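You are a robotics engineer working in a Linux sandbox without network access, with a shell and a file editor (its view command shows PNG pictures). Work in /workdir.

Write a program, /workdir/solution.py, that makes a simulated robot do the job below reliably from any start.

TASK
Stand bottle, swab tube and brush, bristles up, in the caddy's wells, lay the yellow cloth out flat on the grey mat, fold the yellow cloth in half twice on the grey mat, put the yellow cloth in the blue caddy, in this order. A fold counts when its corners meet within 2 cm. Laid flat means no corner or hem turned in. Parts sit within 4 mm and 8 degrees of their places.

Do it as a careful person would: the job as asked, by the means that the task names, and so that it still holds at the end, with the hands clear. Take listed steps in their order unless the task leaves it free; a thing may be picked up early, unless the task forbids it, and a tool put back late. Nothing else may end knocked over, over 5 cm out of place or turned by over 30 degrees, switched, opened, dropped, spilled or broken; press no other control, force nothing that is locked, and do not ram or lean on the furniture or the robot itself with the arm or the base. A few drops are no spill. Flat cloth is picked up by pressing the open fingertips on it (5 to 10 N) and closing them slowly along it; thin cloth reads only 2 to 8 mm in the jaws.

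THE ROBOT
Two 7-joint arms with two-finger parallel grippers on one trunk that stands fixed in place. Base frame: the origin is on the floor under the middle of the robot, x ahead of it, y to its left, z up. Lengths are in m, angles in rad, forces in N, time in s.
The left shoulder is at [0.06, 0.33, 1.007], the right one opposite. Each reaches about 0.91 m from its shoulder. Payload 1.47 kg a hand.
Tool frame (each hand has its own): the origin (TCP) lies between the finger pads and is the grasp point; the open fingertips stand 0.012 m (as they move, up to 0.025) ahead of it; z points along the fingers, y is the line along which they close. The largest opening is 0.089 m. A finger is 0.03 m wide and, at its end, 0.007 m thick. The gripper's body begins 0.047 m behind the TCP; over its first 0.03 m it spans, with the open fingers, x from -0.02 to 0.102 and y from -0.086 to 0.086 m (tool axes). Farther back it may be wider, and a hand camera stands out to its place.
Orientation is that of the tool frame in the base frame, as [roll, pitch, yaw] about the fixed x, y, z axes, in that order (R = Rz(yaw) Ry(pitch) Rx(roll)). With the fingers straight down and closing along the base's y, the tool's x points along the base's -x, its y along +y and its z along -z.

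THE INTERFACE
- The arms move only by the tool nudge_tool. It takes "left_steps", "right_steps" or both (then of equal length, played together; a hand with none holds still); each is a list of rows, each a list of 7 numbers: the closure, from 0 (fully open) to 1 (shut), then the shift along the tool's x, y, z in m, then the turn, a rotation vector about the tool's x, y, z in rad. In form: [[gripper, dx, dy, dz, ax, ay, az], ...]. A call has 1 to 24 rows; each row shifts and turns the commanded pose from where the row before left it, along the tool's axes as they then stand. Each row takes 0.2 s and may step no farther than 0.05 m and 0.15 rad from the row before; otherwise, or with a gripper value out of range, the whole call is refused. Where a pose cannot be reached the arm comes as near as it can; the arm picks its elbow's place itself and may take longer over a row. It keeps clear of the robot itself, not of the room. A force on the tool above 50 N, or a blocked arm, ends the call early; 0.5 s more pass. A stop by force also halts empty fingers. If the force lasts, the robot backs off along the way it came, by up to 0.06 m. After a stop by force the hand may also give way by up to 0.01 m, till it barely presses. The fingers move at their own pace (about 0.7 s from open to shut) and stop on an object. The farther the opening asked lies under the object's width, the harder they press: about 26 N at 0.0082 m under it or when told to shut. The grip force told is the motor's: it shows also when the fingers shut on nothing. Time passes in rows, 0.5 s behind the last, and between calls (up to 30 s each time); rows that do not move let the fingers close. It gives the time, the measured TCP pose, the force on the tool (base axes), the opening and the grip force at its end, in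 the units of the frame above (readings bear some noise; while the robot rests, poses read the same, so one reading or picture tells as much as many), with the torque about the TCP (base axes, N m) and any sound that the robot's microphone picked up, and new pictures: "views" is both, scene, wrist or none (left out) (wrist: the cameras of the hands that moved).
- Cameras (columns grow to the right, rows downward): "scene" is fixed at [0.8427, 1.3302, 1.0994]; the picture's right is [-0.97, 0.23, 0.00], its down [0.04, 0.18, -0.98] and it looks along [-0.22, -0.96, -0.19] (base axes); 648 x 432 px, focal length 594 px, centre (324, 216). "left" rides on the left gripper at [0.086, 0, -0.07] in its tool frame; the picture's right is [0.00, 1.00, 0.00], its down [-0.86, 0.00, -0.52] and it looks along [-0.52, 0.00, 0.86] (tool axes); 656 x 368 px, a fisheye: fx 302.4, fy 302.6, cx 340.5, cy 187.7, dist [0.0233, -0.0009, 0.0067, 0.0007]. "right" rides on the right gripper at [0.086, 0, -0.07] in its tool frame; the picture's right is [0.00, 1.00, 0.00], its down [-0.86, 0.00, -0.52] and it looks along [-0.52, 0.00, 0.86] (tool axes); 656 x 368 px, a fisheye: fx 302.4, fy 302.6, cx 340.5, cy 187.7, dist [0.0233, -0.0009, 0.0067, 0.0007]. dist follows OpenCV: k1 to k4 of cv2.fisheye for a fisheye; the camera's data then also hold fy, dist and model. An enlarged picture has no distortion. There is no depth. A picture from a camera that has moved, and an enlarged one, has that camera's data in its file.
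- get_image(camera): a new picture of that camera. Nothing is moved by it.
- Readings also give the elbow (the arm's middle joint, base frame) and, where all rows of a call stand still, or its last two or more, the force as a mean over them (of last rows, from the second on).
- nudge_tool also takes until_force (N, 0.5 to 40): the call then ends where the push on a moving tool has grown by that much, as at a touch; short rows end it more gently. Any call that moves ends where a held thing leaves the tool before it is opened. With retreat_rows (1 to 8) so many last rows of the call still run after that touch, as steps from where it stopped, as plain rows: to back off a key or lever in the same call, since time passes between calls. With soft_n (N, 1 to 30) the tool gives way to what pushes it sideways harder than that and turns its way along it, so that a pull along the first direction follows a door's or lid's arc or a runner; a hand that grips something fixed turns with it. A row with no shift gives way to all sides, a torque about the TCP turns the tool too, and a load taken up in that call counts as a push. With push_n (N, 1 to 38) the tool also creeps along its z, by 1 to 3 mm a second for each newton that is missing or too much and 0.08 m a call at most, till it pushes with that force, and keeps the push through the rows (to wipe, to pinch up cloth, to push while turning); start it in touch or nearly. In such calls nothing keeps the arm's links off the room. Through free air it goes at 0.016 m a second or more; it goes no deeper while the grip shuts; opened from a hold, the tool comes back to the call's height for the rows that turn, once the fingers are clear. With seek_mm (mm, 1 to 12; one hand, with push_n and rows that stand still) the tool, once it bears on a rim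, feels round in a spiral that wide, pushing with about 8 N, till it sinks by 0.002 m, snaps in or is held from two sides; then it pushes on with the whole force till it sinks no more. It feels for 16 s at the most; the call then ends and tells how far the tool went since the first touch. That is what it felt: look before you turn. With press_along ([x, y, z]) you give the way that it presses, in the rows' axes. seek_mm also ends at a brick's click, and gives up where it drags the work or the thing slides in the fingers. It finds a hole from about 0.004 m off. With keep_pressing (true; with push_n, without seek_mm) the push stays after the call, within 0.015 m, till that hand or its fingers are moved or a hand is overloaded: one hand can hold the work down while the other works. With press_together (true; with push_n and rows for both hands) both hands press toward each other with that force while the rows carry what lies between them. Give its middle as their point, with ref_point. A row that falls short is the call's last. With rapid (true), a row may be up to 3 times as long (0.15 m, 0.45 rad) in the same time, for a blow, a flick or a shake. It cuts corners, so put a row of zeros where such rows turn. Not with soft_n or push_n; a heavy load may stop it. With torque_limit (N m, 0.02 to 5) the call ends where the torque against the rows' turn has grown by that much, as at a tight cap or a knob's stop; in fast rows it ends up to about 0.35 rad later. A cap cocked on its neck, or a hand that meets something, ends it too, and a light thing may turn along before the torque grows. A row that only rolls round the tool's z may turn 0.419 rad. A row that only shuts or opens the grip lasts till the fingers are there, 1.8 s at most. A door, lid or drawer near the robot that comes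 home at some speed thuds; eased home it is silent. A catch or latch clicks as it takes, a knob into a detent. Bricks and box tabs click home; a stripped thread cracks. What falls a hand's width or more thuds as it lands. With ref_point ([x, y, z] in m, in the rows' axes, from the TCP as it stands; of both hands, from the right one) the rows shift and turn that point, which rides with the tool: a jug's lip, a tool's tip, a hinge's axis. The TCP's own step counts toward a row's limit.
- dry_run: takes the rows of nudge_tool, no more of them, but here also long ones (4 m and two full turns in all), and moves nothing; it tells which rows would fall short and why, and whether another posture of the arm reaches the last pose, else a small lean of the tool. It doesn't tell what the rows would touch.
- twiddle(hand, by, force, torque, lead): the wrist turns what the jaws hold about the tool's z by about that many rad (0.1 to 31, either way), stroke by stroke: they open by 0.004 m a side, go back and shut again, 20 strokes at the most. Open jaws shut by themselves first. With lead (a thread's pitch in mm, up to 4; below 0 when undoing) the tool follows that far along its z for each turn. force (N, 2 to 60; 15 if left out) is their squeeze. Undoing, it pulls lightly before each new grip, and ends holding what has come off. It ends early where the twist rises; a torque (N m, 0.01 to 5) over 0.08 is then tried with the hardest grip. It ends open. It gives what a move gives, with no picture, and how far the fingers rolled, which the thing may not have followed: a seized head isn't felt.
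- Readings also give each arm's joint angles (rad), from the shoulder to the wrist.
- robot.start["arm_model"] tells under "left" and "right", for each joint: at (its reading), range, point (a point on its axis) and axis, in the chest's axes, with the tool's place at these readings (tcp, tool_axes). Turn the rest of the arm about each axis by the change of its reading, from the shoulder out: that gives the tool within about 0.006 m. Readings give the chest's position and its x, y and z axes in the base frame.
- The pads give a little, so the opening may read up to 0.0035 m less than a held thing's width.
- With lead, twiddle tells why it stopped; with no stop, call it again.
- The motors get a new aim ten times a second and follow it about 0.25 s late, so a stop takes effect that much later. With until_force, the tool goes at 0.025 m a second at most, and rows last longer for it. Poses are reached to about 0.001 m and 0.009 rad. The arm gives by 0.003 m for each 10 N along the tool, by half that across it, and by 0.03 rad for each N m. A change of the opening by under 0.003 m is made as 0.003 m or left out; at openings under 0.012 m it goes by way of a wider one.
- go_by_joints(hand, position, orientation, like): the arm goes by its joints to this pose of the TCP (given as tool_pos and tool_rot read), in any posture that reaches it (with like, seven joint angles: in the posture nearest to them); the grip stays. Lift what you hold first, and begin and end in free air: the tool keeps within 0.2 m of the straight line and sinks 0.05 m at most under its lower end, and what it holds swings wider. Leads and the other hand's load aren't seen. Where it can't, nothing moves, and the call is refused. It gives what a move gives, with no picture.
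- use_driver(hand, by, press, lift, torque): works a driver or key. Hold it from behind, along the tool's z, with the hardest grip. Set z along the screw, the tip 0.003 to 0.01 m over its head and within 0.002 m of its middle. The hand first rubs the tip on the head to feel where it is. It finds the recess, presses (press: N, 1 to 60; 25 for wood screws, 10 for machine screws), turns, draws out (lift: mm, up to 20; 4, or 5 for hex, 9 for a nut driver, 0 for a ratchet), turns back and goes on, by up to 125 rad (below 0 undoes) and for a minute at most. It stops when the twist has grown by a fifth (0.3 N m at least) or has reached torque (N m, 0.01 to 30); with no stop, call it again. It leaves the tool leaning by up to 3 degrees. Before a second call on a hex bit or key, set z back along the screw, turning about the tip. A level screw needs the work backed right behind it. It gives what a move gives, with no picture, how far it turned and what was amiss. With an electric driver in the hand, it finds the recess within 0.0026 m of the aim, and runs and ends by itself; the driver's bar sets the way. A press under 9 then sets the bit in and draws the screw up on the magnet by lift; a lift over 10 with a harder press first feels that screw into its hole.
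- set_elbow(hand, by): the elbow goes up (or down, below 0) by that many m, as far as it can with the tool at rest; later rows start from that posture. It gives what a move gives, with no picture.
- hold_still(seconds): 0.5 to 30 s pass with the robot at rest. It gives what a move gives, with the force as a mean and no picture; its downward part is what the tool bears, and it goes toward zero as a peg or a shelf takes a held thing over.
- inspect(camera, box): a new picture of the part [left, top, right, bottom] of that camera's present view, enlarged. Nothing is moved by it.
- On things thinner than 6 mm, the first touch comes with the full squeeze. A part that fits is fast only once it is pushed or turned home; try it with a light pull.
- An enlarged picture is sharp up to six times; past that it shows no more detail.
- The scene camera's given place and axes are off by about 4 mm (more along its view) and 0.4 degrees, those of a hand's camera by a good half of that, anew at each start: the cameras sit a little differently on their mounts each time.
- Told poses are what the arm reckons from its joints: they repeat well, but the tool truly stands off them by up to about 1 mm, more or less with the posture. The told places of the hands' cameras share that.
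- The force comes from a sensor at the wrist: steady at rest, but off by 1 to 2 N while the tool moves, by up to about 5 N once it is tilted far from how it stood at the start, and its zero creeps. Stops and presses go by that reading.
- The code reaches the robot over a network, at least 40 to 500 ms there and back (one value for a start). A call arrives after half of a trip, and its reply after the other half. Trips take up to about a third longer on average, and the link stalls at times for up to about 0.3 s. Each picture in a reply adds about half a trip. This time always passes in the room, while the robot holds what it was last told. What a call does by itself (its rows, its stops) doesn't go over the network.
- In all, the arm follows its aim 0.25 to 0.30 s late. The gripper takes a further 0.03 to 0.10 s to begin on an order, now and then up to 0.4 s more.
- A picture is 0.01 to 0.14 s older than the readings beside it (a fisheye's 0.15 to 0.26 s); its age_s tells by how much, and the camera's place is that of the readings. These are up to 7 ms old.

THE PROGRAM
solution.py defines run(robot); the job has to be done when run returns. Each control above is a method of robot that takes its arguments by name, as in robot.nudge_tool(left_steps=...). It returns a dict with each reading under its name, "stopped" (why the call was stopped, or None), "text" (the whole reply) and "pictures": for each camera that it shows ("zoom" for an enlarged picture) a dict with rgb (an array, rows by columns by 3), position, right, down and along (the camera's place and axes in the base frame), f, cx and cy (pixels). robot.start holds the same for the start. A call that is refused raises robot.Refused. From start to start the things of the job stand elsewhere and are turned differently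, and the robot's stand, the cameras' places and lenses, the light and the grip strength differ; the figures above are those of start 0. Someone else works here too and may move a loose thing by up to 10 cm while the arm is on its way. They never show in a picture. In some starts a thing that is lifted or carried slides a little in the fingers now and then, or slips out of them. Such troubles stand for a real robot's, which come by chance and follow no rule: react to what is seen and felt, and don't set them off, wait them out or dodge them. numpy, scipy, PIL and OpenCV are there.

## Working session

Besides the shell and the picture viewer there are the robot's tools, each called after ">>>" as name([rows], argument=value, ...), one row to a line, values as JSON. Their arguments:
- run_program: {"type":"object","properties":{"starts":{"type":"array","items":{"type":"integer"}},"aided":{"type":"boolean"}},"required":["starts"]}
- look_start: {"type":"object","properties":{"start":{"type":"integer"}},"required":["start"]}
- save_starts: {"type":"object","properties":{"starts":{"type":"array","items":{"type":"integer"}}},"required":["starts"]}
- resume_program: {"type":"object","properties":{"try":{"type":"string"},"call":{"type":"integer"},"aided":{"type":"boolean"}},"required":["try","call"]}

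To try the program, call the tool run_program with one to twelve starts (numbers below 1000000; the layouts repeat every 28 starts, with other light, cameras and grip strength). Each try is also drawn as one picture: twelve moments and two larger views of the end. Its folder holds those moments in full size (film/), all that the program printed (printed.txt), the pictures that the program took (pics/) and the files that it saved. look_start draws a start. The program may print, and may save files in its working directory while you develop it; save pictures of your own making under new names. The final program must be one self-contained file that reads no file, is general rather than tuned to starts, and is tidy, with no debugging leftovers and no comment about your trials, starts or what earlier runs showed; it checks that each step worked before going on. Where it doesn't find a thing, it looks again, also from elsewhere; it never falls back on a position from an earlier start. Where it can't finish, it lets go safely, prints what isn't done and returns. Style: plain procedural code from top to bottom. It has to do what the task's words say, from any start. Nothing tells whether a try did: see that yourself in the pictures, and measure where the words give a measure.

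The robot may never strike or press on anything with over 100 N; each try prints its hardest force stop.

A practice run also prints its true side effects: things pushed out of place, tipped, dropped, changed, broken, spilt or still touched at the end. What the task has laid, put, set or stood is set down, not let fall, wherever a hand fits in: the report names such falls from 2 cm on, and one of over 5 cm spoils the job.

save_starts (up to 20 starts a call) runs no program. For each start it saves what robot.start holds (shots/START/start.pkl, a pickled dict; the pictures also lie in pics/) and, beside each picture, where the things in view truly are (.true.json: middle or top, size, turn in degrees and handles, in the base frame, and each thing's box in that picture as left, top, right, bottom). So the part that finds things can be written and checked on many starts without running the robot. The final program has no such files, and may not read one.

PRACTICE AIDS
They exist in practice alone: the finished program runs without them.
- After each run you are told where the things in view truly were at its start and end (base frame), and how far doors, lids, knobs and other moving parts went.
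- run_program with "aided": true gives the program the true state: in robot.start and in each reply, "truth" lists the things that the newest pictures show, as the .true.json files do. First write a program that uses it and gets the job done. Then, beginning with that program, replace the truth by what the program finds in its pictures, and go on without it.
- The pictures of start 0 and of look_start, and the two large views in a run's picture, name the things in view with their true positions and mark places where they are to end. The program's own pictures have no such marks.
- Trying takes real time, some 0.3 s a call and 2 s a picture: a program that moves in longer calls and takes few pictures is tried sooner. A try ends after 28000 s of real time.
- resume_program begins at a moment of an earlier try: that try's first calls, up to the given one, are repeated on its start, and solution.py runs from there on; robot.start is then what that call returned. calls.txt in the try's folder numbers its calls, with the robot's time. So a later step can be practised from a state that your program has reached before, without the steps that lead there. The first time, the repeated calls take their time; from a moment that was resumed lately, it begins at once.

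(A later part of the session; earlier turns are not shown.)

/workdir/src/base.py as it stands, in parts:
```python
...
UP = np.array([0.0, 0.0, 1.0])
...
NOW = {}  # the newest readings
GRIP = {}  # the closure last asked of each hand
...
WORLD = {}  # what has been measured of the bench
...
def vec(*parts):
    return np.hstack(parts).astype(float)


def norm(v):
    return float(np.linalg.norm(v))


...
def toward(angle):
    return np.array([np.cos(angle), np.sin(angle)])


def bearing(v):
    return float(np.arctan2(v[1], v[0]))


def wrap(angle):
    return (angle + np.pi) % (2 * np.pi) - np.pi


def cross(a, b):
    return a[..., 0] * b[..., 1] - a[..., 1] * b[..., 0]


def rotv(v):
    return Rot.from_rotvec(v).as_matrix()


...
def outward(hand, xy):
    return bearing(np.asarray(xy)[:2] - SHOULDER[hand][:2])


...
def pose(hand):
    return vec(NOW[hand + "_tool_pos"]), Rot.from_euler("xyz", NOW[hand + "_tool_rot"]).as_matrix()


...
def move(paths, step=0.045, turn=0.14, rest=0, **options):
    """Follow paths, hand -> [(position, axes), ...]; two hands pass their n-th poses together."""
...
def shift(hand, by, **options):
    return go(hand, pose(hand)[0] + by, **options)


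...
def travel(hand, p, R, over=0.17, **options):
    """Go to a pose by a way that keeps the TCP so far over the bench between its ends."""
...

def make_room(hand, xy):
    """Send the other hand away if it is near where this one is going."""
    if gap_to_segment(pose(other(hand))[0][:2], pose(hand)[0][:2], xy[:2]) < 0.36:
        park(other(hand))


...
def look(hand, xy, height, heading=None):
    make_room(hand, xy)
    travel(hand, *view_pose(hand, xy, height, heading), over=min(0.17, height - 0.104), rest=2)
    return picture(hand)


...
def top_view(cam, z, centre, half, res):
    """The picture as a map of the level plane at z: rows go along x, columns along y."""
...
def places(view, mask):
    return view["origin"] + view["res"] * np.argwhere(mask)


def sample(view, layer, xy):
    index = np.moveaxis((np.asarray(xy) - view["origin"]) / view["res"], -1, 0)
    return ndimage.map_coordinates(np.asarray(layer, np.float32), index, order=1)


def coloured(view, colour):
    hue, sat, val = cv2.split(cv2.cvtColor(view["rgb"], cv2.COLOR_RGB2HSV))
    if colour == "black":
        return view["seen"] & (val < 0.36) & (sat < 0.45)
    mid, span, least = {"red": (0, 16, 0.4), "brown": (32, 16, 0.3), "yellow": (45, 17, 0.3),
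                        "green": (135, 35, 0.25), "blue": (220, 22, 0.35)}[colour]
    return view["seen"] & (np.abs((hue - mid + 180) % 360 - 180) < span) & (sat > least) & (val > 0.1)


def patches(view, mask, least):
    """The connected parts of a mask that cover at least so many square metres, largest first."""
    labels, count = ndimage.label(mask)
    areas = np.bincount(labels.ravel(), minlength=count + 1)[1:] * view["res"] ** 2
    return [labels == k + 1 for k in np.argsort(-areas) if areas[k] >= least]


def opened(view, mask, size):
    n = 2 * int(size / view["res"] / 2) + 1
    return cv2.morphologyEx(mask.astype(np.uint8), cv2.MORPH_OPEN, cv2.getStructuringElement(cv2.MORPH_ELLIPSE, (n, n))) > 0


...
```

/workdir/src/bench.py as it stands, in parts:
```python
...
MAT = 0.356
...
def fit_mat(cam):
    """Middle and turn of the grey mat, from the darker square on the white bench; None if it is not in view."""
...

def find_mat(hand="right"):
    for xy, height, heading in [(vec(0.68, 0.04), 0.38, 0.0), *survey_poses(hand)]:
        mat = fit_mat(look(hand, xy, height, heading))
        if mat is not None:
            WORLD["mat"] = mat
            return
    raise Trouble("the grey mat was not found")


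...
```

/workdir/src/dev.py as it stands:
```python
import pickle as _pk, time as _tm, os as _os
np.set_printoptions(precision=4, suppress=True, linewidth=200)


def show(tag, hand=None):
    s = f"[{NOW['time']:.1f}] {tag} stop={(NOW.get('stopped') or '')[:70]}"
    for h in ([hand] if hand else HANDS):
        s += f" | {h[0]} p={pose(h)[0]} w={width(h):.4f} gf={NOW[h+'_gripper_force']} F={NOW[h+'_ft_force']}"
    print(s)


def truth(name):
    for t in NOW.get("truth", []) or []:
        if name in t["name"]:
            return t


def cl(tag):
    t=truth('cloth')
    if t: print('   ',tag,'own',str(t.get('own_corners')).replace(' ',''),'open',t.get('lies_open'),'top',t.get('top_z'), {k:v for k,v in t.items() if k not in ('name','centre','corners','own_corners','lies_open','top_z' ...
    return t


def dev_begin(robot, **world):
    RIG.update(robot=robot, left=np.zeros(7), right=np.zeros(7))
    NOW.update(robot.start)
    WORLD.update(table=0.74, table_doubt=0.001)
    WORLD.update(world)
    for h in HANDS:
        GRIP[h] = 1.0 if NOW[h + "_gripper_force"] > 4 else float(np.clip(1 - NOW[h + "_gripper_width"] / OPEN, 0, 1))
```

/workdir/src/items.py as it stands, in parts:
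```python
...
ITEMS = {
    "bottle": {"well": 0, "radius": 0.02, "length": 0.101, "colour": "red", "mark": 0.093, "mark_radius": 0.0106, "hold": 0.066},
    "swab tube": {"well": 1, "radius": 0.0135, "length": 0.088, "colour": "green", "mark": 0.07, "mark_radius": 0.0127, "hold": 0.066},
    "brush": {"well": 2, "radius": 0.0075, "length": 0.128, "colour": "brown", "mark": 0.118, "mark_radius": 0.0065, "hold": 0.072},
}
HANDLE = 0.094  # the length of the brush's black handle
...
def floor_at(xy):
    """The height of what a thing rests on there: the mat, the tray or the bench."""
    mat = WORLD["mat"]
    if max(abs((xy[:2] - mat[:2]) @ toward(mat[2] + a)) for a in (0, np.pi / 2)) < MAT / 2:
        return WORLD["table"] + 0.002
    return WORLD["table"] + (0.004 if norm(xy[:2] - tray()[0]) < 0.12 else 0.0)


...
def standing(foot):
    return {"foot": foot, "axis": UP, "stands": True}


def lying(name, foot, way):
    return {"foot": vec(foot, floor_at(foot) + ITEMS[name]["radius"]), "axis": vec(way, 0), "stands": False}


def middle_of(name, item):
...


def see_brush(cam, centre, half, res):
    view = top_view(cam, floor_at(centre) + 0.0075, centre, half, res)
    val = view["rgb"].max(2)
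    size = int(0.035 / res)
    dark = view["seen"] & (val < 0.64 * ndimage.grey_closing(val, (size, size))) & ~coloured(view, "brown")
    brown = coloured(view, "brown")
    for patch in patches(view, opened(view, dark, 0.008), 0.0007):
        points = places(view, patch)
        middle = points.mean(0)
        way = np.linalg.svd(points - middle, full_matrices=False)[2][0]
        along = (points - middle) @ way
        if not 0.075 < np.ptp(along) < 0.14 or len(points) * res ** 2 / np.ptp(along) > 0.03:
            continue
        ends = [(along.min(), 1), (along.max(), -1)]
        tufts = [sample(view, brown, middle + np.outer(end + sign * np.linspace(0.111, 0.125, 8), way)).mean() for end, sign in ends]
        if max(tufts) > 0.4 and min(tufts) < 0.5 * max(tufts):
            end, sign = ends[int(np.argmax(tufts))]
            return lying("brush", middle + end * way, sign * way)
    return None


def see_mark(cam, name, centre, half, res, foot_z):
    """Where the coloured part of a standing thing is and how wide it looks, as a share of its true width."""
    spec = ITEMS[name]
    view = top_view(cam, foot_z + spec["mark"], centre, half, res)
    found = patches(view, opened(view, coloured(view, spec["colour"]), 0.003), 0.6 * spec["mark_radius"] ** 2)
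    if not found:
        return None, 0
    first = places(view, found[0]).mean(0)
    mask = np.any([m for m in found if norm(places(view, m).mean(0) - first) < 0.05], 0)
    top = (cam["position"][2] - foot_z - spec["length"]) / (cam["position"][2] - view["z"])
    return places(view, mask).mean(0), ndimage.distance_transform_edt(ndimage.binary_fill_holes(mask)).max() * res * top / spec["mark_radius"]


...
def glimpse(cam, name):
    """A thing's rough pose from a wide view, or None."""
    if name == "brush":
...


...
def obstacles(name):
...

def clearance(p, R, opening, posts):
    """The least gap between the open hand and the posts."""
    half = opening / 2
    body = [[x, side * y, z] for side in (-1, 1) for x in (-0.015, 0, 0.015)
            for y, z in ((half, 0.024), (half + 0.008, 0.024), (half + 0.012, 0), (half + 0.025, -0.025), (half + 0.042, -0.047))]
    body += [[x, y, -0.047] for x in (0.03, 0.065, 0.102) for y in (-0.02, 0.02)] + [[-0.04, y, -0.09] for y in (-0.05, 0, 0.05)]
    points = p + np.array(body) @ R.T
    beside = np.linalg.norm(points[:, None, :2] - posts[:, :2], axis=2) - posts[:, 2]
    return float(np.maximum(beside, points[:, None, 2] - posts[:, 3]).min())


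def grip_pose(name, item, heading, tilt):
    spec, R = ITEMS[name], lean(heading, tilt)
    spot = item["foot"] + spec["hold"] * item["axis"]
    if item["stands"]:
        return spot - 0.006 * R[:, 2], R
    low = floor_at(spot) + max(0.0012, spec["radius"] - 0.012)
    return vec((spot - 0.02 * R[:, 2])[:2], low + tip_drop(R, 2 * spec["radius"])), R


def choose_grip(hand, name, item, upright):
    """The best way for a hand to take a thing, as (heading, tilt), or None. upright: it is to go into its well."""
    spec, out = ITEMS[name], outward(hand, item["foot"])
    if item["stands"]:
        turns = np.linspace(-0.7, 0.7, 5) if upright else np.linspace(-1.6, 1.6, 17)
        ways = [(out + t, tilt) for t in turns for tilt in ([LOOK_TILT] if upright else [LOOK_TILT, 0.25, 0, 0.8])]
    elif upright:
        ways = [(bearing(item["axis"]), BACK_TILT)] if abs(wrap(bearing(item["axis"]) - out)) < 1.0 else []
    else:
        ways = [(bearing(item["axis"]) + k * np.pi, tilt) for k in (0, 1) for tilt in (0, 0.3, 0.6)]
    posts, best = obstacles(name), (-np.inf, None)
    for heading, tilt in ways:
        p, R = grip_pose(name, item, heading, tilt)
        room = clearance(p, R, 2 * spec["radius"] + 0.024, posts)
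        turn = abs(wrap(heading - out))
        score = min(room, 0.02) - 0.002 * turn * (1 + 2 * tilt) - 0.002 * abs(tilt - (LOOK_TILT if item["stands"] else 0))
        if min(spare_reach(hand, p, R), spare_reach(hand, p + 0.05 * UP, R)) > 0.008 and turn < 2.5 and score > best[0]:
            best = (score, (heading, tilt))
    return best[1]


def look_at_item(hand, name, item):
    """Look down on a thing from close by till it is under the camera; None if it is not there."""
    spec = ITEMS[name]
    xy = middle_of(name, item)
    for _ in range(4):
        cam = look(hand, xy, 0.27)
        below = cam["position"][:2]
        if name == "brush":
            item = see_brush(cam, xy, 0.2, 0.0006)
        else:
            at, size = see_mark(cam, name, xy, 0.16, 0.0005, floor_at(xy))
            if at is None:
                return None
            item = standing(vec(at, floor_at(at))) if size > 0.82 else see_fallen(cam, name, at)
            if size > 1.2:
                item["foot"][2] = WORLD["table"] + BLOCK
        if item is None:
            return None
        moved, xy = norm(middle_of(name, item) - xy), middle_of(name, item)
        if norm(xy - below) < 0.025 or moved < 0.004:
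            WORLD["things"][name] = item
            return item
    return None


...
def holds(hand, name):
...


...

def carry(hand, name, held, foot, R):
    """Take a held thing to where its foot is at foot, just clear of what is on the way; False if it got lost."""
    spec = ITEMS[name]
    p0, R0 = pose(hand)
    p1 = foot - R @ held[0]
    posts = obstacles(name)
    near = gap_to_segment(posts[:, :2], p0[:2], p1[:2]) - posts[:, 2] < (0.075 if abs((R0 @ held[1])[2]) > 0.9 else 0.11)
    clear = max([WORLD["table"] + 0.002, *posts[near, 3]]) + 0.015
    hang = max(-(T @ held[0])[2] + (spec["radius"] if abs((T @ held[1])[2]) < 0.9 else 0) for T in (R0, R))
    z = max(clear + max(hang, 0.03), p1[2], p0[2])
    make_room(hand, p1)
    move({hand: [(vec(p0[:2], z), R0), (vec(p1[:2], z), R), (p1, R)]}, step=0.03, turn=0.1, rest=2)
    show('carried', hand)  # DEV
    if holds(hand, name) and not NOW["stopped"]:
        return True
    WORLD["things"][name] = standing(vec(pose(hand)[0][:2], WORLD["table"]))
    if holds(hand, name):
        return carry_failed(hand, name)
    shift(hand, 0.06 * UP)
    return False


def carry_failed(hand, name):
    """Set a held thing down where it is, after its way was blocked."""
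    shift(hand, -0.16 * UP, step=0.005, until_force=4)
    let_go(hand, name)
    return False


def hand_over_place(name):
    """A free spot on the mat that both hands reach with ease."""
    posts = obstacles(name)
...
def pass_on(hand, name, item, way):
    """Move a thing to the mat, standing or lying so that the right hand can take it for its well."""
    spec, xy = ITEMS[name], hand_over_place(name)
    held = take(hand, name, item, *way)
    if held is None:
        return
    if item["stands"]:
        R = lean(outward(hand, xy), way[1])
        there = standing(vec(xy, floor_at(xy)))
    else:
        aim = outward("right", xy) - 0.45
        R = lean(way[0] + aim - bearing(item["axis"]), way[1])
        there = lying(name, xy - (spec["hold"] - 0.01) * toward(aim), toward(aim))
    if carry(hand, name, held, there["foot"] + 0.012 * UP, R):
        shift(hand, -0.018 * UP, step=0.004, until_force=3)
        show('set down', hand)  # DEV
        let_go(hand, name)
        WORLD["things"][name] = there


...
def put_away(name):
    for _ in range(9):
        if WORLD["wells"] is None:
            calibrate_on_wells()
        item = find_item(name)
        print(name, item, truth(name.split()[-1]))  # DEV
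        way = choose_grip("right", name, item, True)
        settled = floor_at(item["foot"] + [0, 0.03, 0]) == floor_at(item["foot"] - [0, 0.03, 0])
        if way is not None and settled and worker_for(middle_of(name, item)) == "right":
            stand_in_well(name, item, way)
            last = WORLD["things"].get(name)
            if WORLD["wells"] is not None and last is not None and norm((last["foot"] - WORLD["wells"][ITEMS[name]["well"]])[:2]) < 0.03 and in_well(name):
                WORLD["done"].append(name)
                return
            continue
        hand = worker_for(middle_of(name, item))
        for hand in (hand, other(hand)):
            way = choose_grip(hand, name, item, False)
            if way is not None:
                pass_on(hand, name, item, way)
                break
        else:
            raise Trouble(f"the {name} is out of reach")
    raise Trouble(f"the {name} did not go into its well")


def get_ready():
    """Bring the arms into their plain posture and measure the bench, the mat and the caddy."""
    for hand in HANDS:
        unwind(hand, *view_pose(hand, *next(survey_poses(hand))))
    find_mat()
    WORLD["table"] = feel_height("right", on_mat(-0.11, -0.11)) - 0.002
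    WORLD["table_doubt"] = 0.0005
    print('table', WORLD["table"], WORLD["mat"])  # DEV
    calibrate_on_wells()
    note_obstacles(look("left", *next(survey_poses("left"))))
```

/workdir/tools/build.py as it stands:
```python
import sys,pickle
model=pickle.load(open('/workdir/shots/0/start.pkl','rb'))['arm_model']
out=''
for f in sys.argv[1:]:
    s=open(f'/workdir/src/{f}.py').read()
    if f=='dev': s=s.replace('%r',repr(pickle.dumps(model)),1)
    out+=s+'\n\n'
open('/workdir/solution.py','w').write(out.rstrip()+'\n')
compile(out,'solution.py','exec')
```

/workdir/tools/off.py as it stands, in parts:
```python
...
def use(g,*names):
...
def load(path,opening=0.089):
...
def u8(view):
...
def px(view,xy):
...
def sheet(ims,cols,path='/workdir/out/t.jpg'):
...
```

```bash
cd /workdir; head -c 1500 runs/008_start4/printed.txt; grep -h 'in depth\|^well\|calib' runs/008_*/printed.txt | cut -c1-120; python3 - <<'E'
import sys,time; sys.path.insert(0,'/workdir/tools')
from off import *
use(globals(),'base','bench','items')
ims=[]
for s,k in ((10,-6),(4,-6),(0,-6),(25,-6)):
    fs=sorted(glob.glob(f'/workdir/runs/008_start{s}/pics/*_right.png'))
    cam=load(fs[k]); v=top_view(cam,0.75,(0.6,0.02),0.12,0.0006); print(fs[k],sample(v,v['rgb'].max(2),np.array([[0.58,0.016],[0.58,0.04]])))
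    ims.append(u8(v))
for f in sorted(glob.glob(f'/workdir/runs/008_start25/pics/*_left.png'))[-5:-1]:
    cam=load(f); v=top_view(cam,0.75,(0.567,0.467),0.12,0.0006); ims.append(u8(v))
sheet(ims,4)
E
```

```text
table 0.7400072727272727 [ 0.7111  0.0814 -0.0019]
calib [ 0.0031  0.0004 -0.0019 -0.0044 -0.0032  0.0061 -0.0018] [[ 0.7844 -0.1795  0.78  ]
 [ 0.7837 -0.2487  0.78  ]
 [ 0.7831 -0.3081  0.78  ]] 0.6637757664022388 11
{'bottle': {'foot': array([0.7275, 0.5076, 0.74  ]), 'axis': array([0., 0., 1.]), 'stands': True}, 'swab tube': {'foot': array([0.6174, 0.4993, 0.74  ]), 'axis': array([0., 0., 1.]), 'stands': True}, 'brush': {'foot': array([0.5552, 0.5306, 0.7475]), 'axis': array([ 0.0321, -0.9995,  0.    ]), 'stands': False}}
bottle {'foot': array([0.7266, 0.5067, 0.74  ]), 'axis': array([0., 0., 1.]), 'stands': True} {'name': 'flux cleaner bottle', 'centre': [0.729, 0.504, 0.79], 'size': [0.04, 0.04, 0.101], 'yaw': -151.0, 'tilt': 0, 'foot_top_z': [0.74, 0.841]}
[46.0] gripped stop= | l p=[0.7264 0.5065 0.8128] w=0.0399 gf=20.9 F=[0.6, -0.7, 2.1]
[53.3] carried stop= | l p=[ 0.6021 -0.0088  0.8272] w=0.0399 gf=20.4 F=[-0.5, -0.2, -1.3]
[55.1] set down stop=stopped in row 5 (left hand): the force on the tool changed by as much | l p=[ 0.6022 -0.0089  0.8148] w=0.0399 gf=20.8 F=[-0.8, 0.1, 0.0]
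bottle {'foot': array([ 0.6053, -0.0107,  0.742 ]), 'axis': array([0., 0., 1.]), 'stands': True} {'name': 'flux cleaner bottle', 'centre': [0.604, -0.011, 0.792], 'size': [0.04, 0.04, 0.101], 'yaw': -151.0, 'tilt': 0, 'foot_top_z': [0.742, 0.843]}
[73.5] gripped stop= | r p=[ 0.6025 -0.0127  0.8136] w=0.0399 gf=21.4 F=[0.2, 0.3, -0.2]
[77.5] carried stop= | r p=[ 0.7357 -0.1893  0.8716]calib [ 0.0059  0.0012 -0.0044 -0.001  -0.0001 -0.0024  0.0022] [[ 0.7832 -0.1786  0.7802]
well 0 [ 0.7832 -0.1786  0.7802] [ 0.7832 -0.1775  0.7802]
[83.0] in depth 0.0357 stop=stopped in row 14 (right hand): the force on the tool changed by as mu | r p=[ 0.7806 -0.179
well 1 [ 0.7831 -0.2474  0.7802] [ 0.7832 -0.2486  0.7802]
[138.2] in depth 0.0361 stop=stopped in row 14 (right hand): the force on the tool changed by as mu | r p=[ 0.7808 -0.24
calib [-0.0017 -0.0014  0.001  -0.003  -0.0004 -0.0017  0.0105] [[ 0.7817 -0.1783  0.7802]
well 0 [ 0.7817 -0.1783  0.7802] [ 0.7818 -0.1774  0.7802]
[100.5] in depth 0.0358 stop=stopped in row 14 (right hand): the force on the tool changed by as mu | r p=[ 0.7794 -0.17
well 1 [ 0.7819 -0.2477  0.7802] [ 0.7814 -0.2471  0.7802]
[165.7] in depth 0.0359 stop=stopped in row 14 (right hand): the force on the tool changed by as mu | r p=[ 0.7792 -0.24
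calib [ 0.0022  0.0025 -0.0019  0.002  -0.0006 -0.0004 -0.0018] [[ 0.7834 -0.1782  0.7804]
well 0 [ 0.7834 -0.1782  0.7804] [ 0.7836 -0.1776  0.7804]
[98.3] in depth 0.0360 stop=stopped in row 14 (right hand): the force on the tool changed by as mu | r p=[ 0.7818 -0.179
well 1 [ 0.7835 -0.2479  0.7804] [ 0.7838 -0.2483  0.7804]
[179.0] in depth 0.0360 stop=stopped in row 14 (right hand): the force on the tool changed by as mu | r p=[ 0.7813 -0.24
calib [ 0.0031  0.0004 -0.0019 -0.0044 -0.0032  0.0061 -0.0018] [[ 0.7844 -0.1795  0.78  ]
well 0 [ 0.7844 -0.1795  0.78  ] [ 0.7834 -0.1786  0.78  ]
[83.3] in depth 0.0359 stop=stopped in row 14 (right hand): the force on the tool changed by as mu | r p=[ 0.7815 -0.179
well 1 [ 0.7837 -0.2487  0.78  ] [ 0.7839 -0.249   0.78  ]
[137.9] in depth 0.0362 stop=stopped in row 14 (right hand): the force on the tool changed by as mu | r p=[ 0.7827 -0.24
/workdir/runs/008_start10/pics/143_right.png [0.271 0.512]
/workdir/runs/008_start4/pics/143_right.png [0.3498 0.5261]
/workdir/runs/008_start0/pics/146_right.png [0.3251 0.5438]
/workdir/runs/008_start25/pics/129_right.png [0.606  0.6065]
```

View /workdir/out/t.jpg

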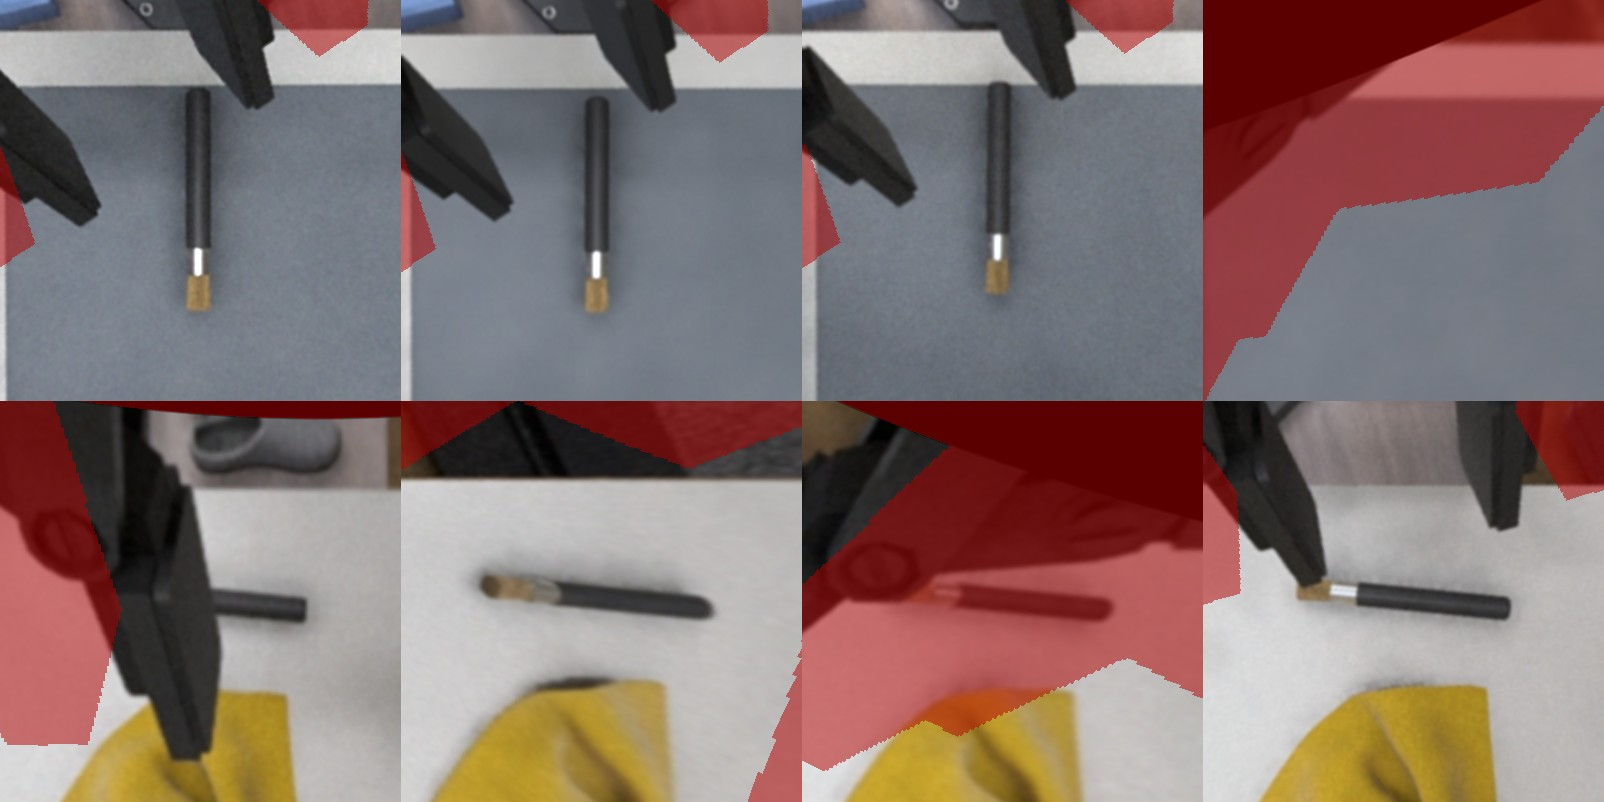

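View /workdir/runs/008_start4/film.png

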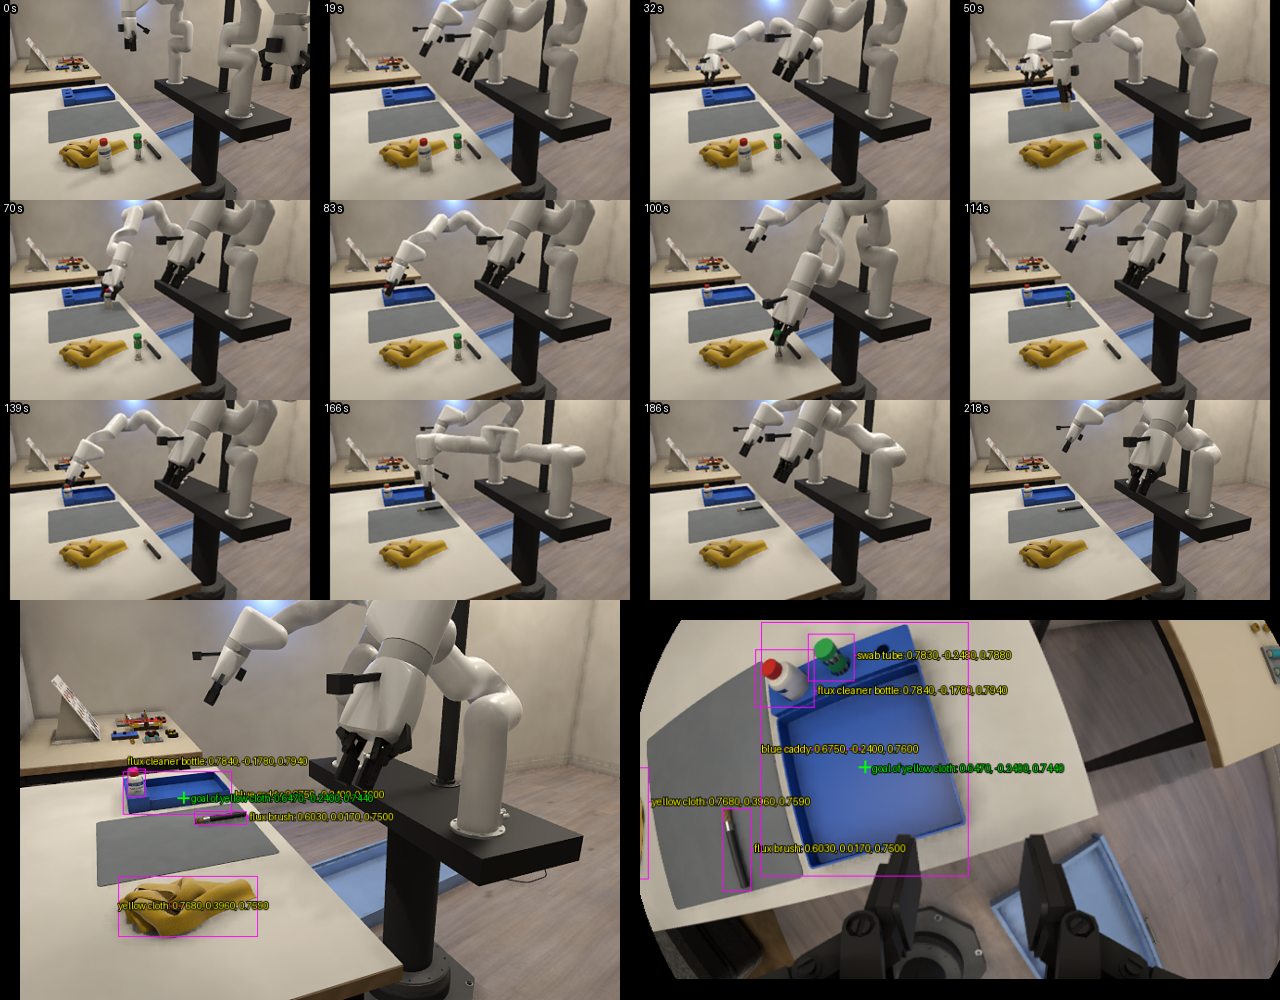

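```bash
cd /workdir; python3 - <<'E'
import re
s=open('src/items.py').read()
a=s.index('def see_brush'); b=s.index('def see_mark')
s=s[:a]+'''def see_brush(cam, centre, half, res):
    """The lying brush: a small brown tuft with a dark, straight handle leading away from it."""
    view = top_view(cam, floor_at(centre) + 0.0075, centre, half, res)
    shade = cv2.GaussianBlur(np.log(view["rgb"].max(2) + 0.03), (0, 0), 0.0006 / res)
    mark, best = ITEMS["brush"]["mark"], (0.12, None)
    along = np.linspace(0.008, HANDLE - 0.008, 14)[:, None] - mark

    def darkness(tuft, angles, gap):
        way, side = toward(angles).T[:, None], toward(angles + np.pi / 2).T[:, None]
        line = tuft + along * way
        steps = [sample(view, shade, line + k * (0.0075 + gap) * side) - sample(view, shade, line + k * (0.0075 - gap) * side) for k in (-1, 1)]
        return (np.clip(np.minimum(*steps), -0.2, 0.5) * sample(view, view["seen"], line)).mean(-1)

    for patch in patches(view, opened(view, coloured(view, "brown") & ~coloured(view, "cloth"), 0.005), 0.00009)[:25]:
        points = places(view, patch)
        if np.ptp(points, axis=0).max() > 0.05:
            continue
        tuft, angles = points.mean(0), np.linspace(-np.pi, np.pi, 180)
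        angle = angles[np.argmax(darkness(tuft, angles, 0.005))]
        angles = angle + np.linspace(-0.12, 0.12, 25)
        for at in tuft + np.outer(np.linspace(-0.005, 0.005, 11), toward(angle + np.pi / 2)):
            score = darkness(at, angles, 0.004) + darkness(at, angles, 0.002)
            if score.max() / 2 > best[0]:
                way = toward(angles[np.argmax(score)])
                best = (score.max() / 2, lying("brush", at - mark * way, way))
    return best[1]


'''+s[b:]
a=s.index('def clearance'); b=s.index('def grip_pose')
s=s[:a]+'''def hand_points(opening):
    """Points on the outside of the fingers, the gripper's body and its camera, in the tool frame."""
    half = opening / 2
    body = [[x, side * y, z] for side in (-1, 1) for x in (-0.015, 0, 0.015)
            for y, z in ((half, 0.024), (half + 0.008, 0.024), (half + 0.012, 0), (half + 0.025, -0.025), (half + 0.042, -0.047))]
    body += [[x, y, -0.047] for x in (0.03, 0.065, 0.102) for y in (-0.02, 0.02)]
    return np.array(body + [[-0.04, y, -0.09] for y in (-0.05, 0, 0.05)])


def clearance(p, R, opening, posts):
    """The least gap between the open hand and the posts."""
    points = p + hand_points(opening) @ R.T
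    beside = np.linalg.norm(points[:, None, :2] - posts[:, :2], axis=2) - posts[:, 2]
    return float(np.maximum(beside, points[:, None, 2] - posts[:, 3]).min())


'''+s[b:]
a=s.index('def carry('); b=s.index('def carry_failed')
s=s[:a]+'''def carry(hand, name, held, foot, R):
    """Take a held thing to where its foot is at foot, just clear of what is on the way; False if it got lost."""
    spec, posts = ITEMS[name], obstacles(name)
    p0, R0 = pose(hand)
    p1 = foot - R @ held[0]
    rim = [held[0] + s * held[1] + spec["radius"] * k * d for s in np.linspace(0, spec["length"], 6) for k in (-1, 1)
           for d in (vec(0, 1, 0), np.cross(held[1], [0, 1, 0]))]
    body = np.vstack([hand_points(2 * spec["radius"]), rim])
    spin = Rot.from_matrix(R0.T @ R).as_rotvec()
    count = int(max(norm(p1 - p0) / 0.029, norm(spin) / 0.099)) + 1
    way = [(p0 + t * (p1 - p0), R0 @ rotv(t * spin)) for t in np.linspace(0, 1, count + 1)]
    heights = []
    for p, T in way:
        points = body @ T.T + [p[0], p[1], 0]
        near = np.linalg.norm(points[:, None, :2] - posts[:, :2], axis=2) < posts[:, 2] + 0.022
        heights.append((np.where(near, posts[:, 3], WORLD["table"] + 0.002).max(1) + 0.013 - points[:, 2]).max())
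    heights = np.maximum(heights, np.where(np.arange(count + 1) == count, p1[2], 0))
    heights = [max(z - 0.02 * max(abs(i - k) - 1, 0) for i, z in enumerate(heights)) for k in range(count + 1)]
    make_room(hand, p1)
    move({hand: [(vec(p[:2], z), T) for (p, T), z in zip(way, heights)] + [(p1, R)]}, step=0.036, turn=0.1, rest=2)
    show('carried', hand)  # DEV
    if holds(hand, name) and not NOW["stopped"] and norm(pose(hand)[0] - p1) < 0.008:
        return True
    WORLD["things"][name] = standing(vec(pose(hand)[0][:2], WORLD["table"]))
    if holds(hand, name):
        return carry_failed(hand, name)
    shift(hand, 0.08 * UP)
    return False


'''+s[b:]
s=s.replace('''        ways = [(bearing(item["axis"]) + k * np.pi, tilt) for k in (0, 1) for tilt in (0, 0.3, 0.6)]''','''        ways = [(bearing(item["axis"]), tilt) for tilt in (0, 0.3, 0.6)]
        if abs(wrap(ways[0][0] - out)) > 2.3:
            ways = [(heading + np.pi, tilt) for heading, tilt in ways]''')
s=s.replace('''        aim = outward("right", xy) - 0.45
''','''        aim = outward("right", xy) - 0.45
        if abs(wrap(way[0] - bearing(item["axis"]))) > 1:
            aim = outward(hand, xy) + np.pi / 2
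''')
s=s.replace('''        cam = look(hand, xy, 0.27)
        below = cam["position"][:2]''','''        cam = look(hand, xy, 0.27)
        below = cam["position"][:2]''')
open('src/items.py','w').write(s)
s=open('src/base.py').read()
s=s.replace('''    make_room(hand, xy)
    travel(hand, *view_pose''','''    make_room(hand, xy)
    GRIP[hand] = 0.0
    travel(hand, *view_pose''')
s=s.replace('''    if colour == "black":
        return view["seen"] & (val < 0.36) & (sat < 0.45)
''','')
s=s.replace('''"yellow": (45, 17, 0.3),
''','''"yellow": (45, 17, 0.3), "cloth": (48, 8, 0.62),
''')
open('src/base.py','w').write(s)
s=open('src/dev.py').read()
s=s.replace('''

def show(''','''
_print=print
def print(*a):
    with open('log.txt','a') as f: _print(*a,file=f)


def show(''',1)
open('src/dev.py','w').write(s)
E
python3 - <<'E'
import sys,time; sys.path.insert(0,'/workdir/tools')
from off import *
use(globals(),'base','bench','items')
WORLD.update(mat=np.array([0.71,0.08,0]),wells=np.array([[0.783,-0.178,0.78],[0.783,-0.2475,0.78],[0.783,-0.3075,0.78]]))
f_=lambda g: None if g is None else (middle_of('brush',g),round(bearing(g['axis']),3))
for s in (10,4,0):
    fs=sorted(glob.glob(f'/workdir/runs/008_start{s}/pics/*_right.png'))
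    print(s,f_(see_brush(load(fs[-6],0.045),np.array([0.6,0.02]),0.2,0.0006)),[f_(glimpse(load(f,0.045),'brush')) for f in fs[-5:]])
bad=0
for s in range(32):
    T=[t for t in json.load(open(f'/workdir/shots/{s}/pics/000_left.true.json'))['things'] if 'brush' in t['name']]
    g=glimpse(load(f'/workdir/shots/{s}/pics/000_left.png'),'brush')
    print(s,None if g is None else np.round(1000*(middle_of('brush',g)-T[0]['centre'][:2])) if T else 'false?',end='; ')
E
python3 tools/build.py base bench items dev e5
```

```text
10 (array([0.6016, 0.019 ]), -0.002) [(array([0.603 , 0.0198]), 0.002), (array([0.6018, 0.0186]), -0.012), (array([0.5973, 0.0164]), 0.028), (array([0.6006, 0.0181]), 0.002), (array([0.601 , 0.0174]), 0.018)]
4 (array([0.603 , 0.0175]), -0.008) [(array([0.6043, 0.0178]), 0.002), (array([0.603 , 0.0174]), -0.008), (array([0.6033, 0.0093]), 0.028), (array([0.6028, 0.0179]), -0.012), (array([0.6046, 0.008 ]), 0.018)]
0 (array([0.5922, 0.0175]), -0.008) [(array([0.5941, 0.0062]), 0.033), (array([0.5919, 0.0176]), 0.002), (array([0.5917, 0.0187]), -0.008), (array([0.5919, 0.0177]), -0.018), (array([0.5937, 0.0063]), 0.018)]
0 [-4.  0.]; 1 [-6. -1.]; 2 None; 3 [-5. -1.]; 4 None; 5 [ -53. -495.]; 6 None; 7 [-3. -1.]; 8 None; 9 [-1. -0.]; 10 [-2.  1.]; 11 None; 12 [-4. -1.]; 13 [-2. -5.]; 14 [-4. -0.]; 15 [-101. -544.]; 16 [-3. -2.]; 17 None; 18 [-5.  3.]; 19 None; 20 [-1.  1.]; 21 [-2. -3.]; 22 [-1. -2.]; 23 [-3. -0.]; 24 [-8. -1.]; 25 [-6. -1.]; 26 [-5. -3.]; 27 [-3. -1.]; 28 [-5.  0.]; 29 [-3.  2.]; 30 [-2.  1.]; 31 [-5. -2.]; 
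```

```bash
cd /workdir; python3 - <<'E'
import sys,time; sys.path.insert(0,'/workdir/tools')
from off import *
use(globals(),'base','bench','items')
WORLD.update(mat=np.array([0.71,0.08,0]),wells=np.array([[0.783,-0.178,0.78],[0.783,-0.2475,0.78],[0.783,-0.3075,0.78]]))
ims=[]
for s in (5,15):
    cam=load(f'/workdir/shots/{s}/pics/000_left.png'); g=glimpse(cam,'brush'); v=top_view(cam,0.75,(0.56,0.1),(0.12,0.55),0.001); im=u8(v)
    im[coloured(v,'brown') & ~coloured(v,'cloth')]=(255,0,255)
    cv2.line(im,px(v,g['foot']),px(v,g['foot']+0.128*g['axis']),(0,255,0)); ims.append(im)
sheet(ims,1)
E
```

```text
(no output)
```

View /workdir/out/t.jpg

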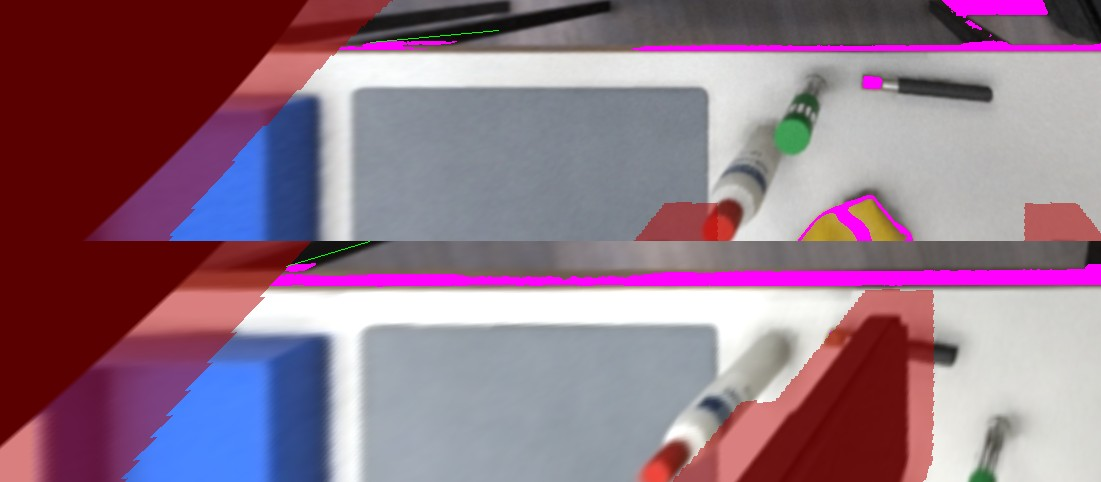

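```bash
cd /workdir; python3 - <<'E'
s=open('src/items.py').read()
s=s.replace('''        if np.ptp(points, axis=0).max() > 0.05:
            continue''','''        if np.ptp(points, axis=0).max() > 0.05 or points[:, 0].mean() < WORLD["edge"]:
            continue''')
s=s.replace('''        return (np.clip(np.minimum(*steps), -0.2, 0.5) * sample(view, view["seen"], line)).mean(-1)''','''        return (np.clip(np.minimum(*steps), -0.2, 0.5) * sample(view, view["seen"], line) * (line[..., 0] > WORLD["edge"] - 0.02)).mean(-1)''')
open('src/items.py','w').write(s)
s=open('src/bench.py').read()
s=s.replace('''        mat = fit_mat(look(hand, xy, height, heading))
        if mat is not None:
            WORLD["mat"] = mat
            return''','''        cam = look(hand, xy, height, heading)
        mat = fit_mat(cam)
        if mat is not None:
            view = top_view(cam, WORLD["table"], mat, 0.35, 0.003)
            white = patches(view, view["seen"] & (view["rgb"].min(2) > 0.72), 0.002)
            WORLD.update(mat=mat, edge=min([mat[0] - MAT / 2] + [np.percentile(places(view, m)[:, 0], 0.5) for m in white[:2]]))
            return''')
s=s.replace('''def find_mat(hand="right"):
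''','''def find_mat(hand="right"):
    """Find the mat, and the bench's near edge beside it."""
''')
open('src/bench.py','w').write(s)
s=open('src/items.py').read()
s=s.replace('''print('table', WORLD["table"], WORLD["mat"])''','''print('table', WORLD["table"], WORLD["mat"], WORLD["edge"])''')
s=s.replace('''print(name, item, truth(name.split()[-1]))''','''print(name, middle_of(name, item), item["stands"], (truth(name.split()[-1]) or {}).get('centre'))''')
open('src/items.py','w').write(s)
E
python3 tools/build.py base bench items dev e5
```

```text
(no output)
```

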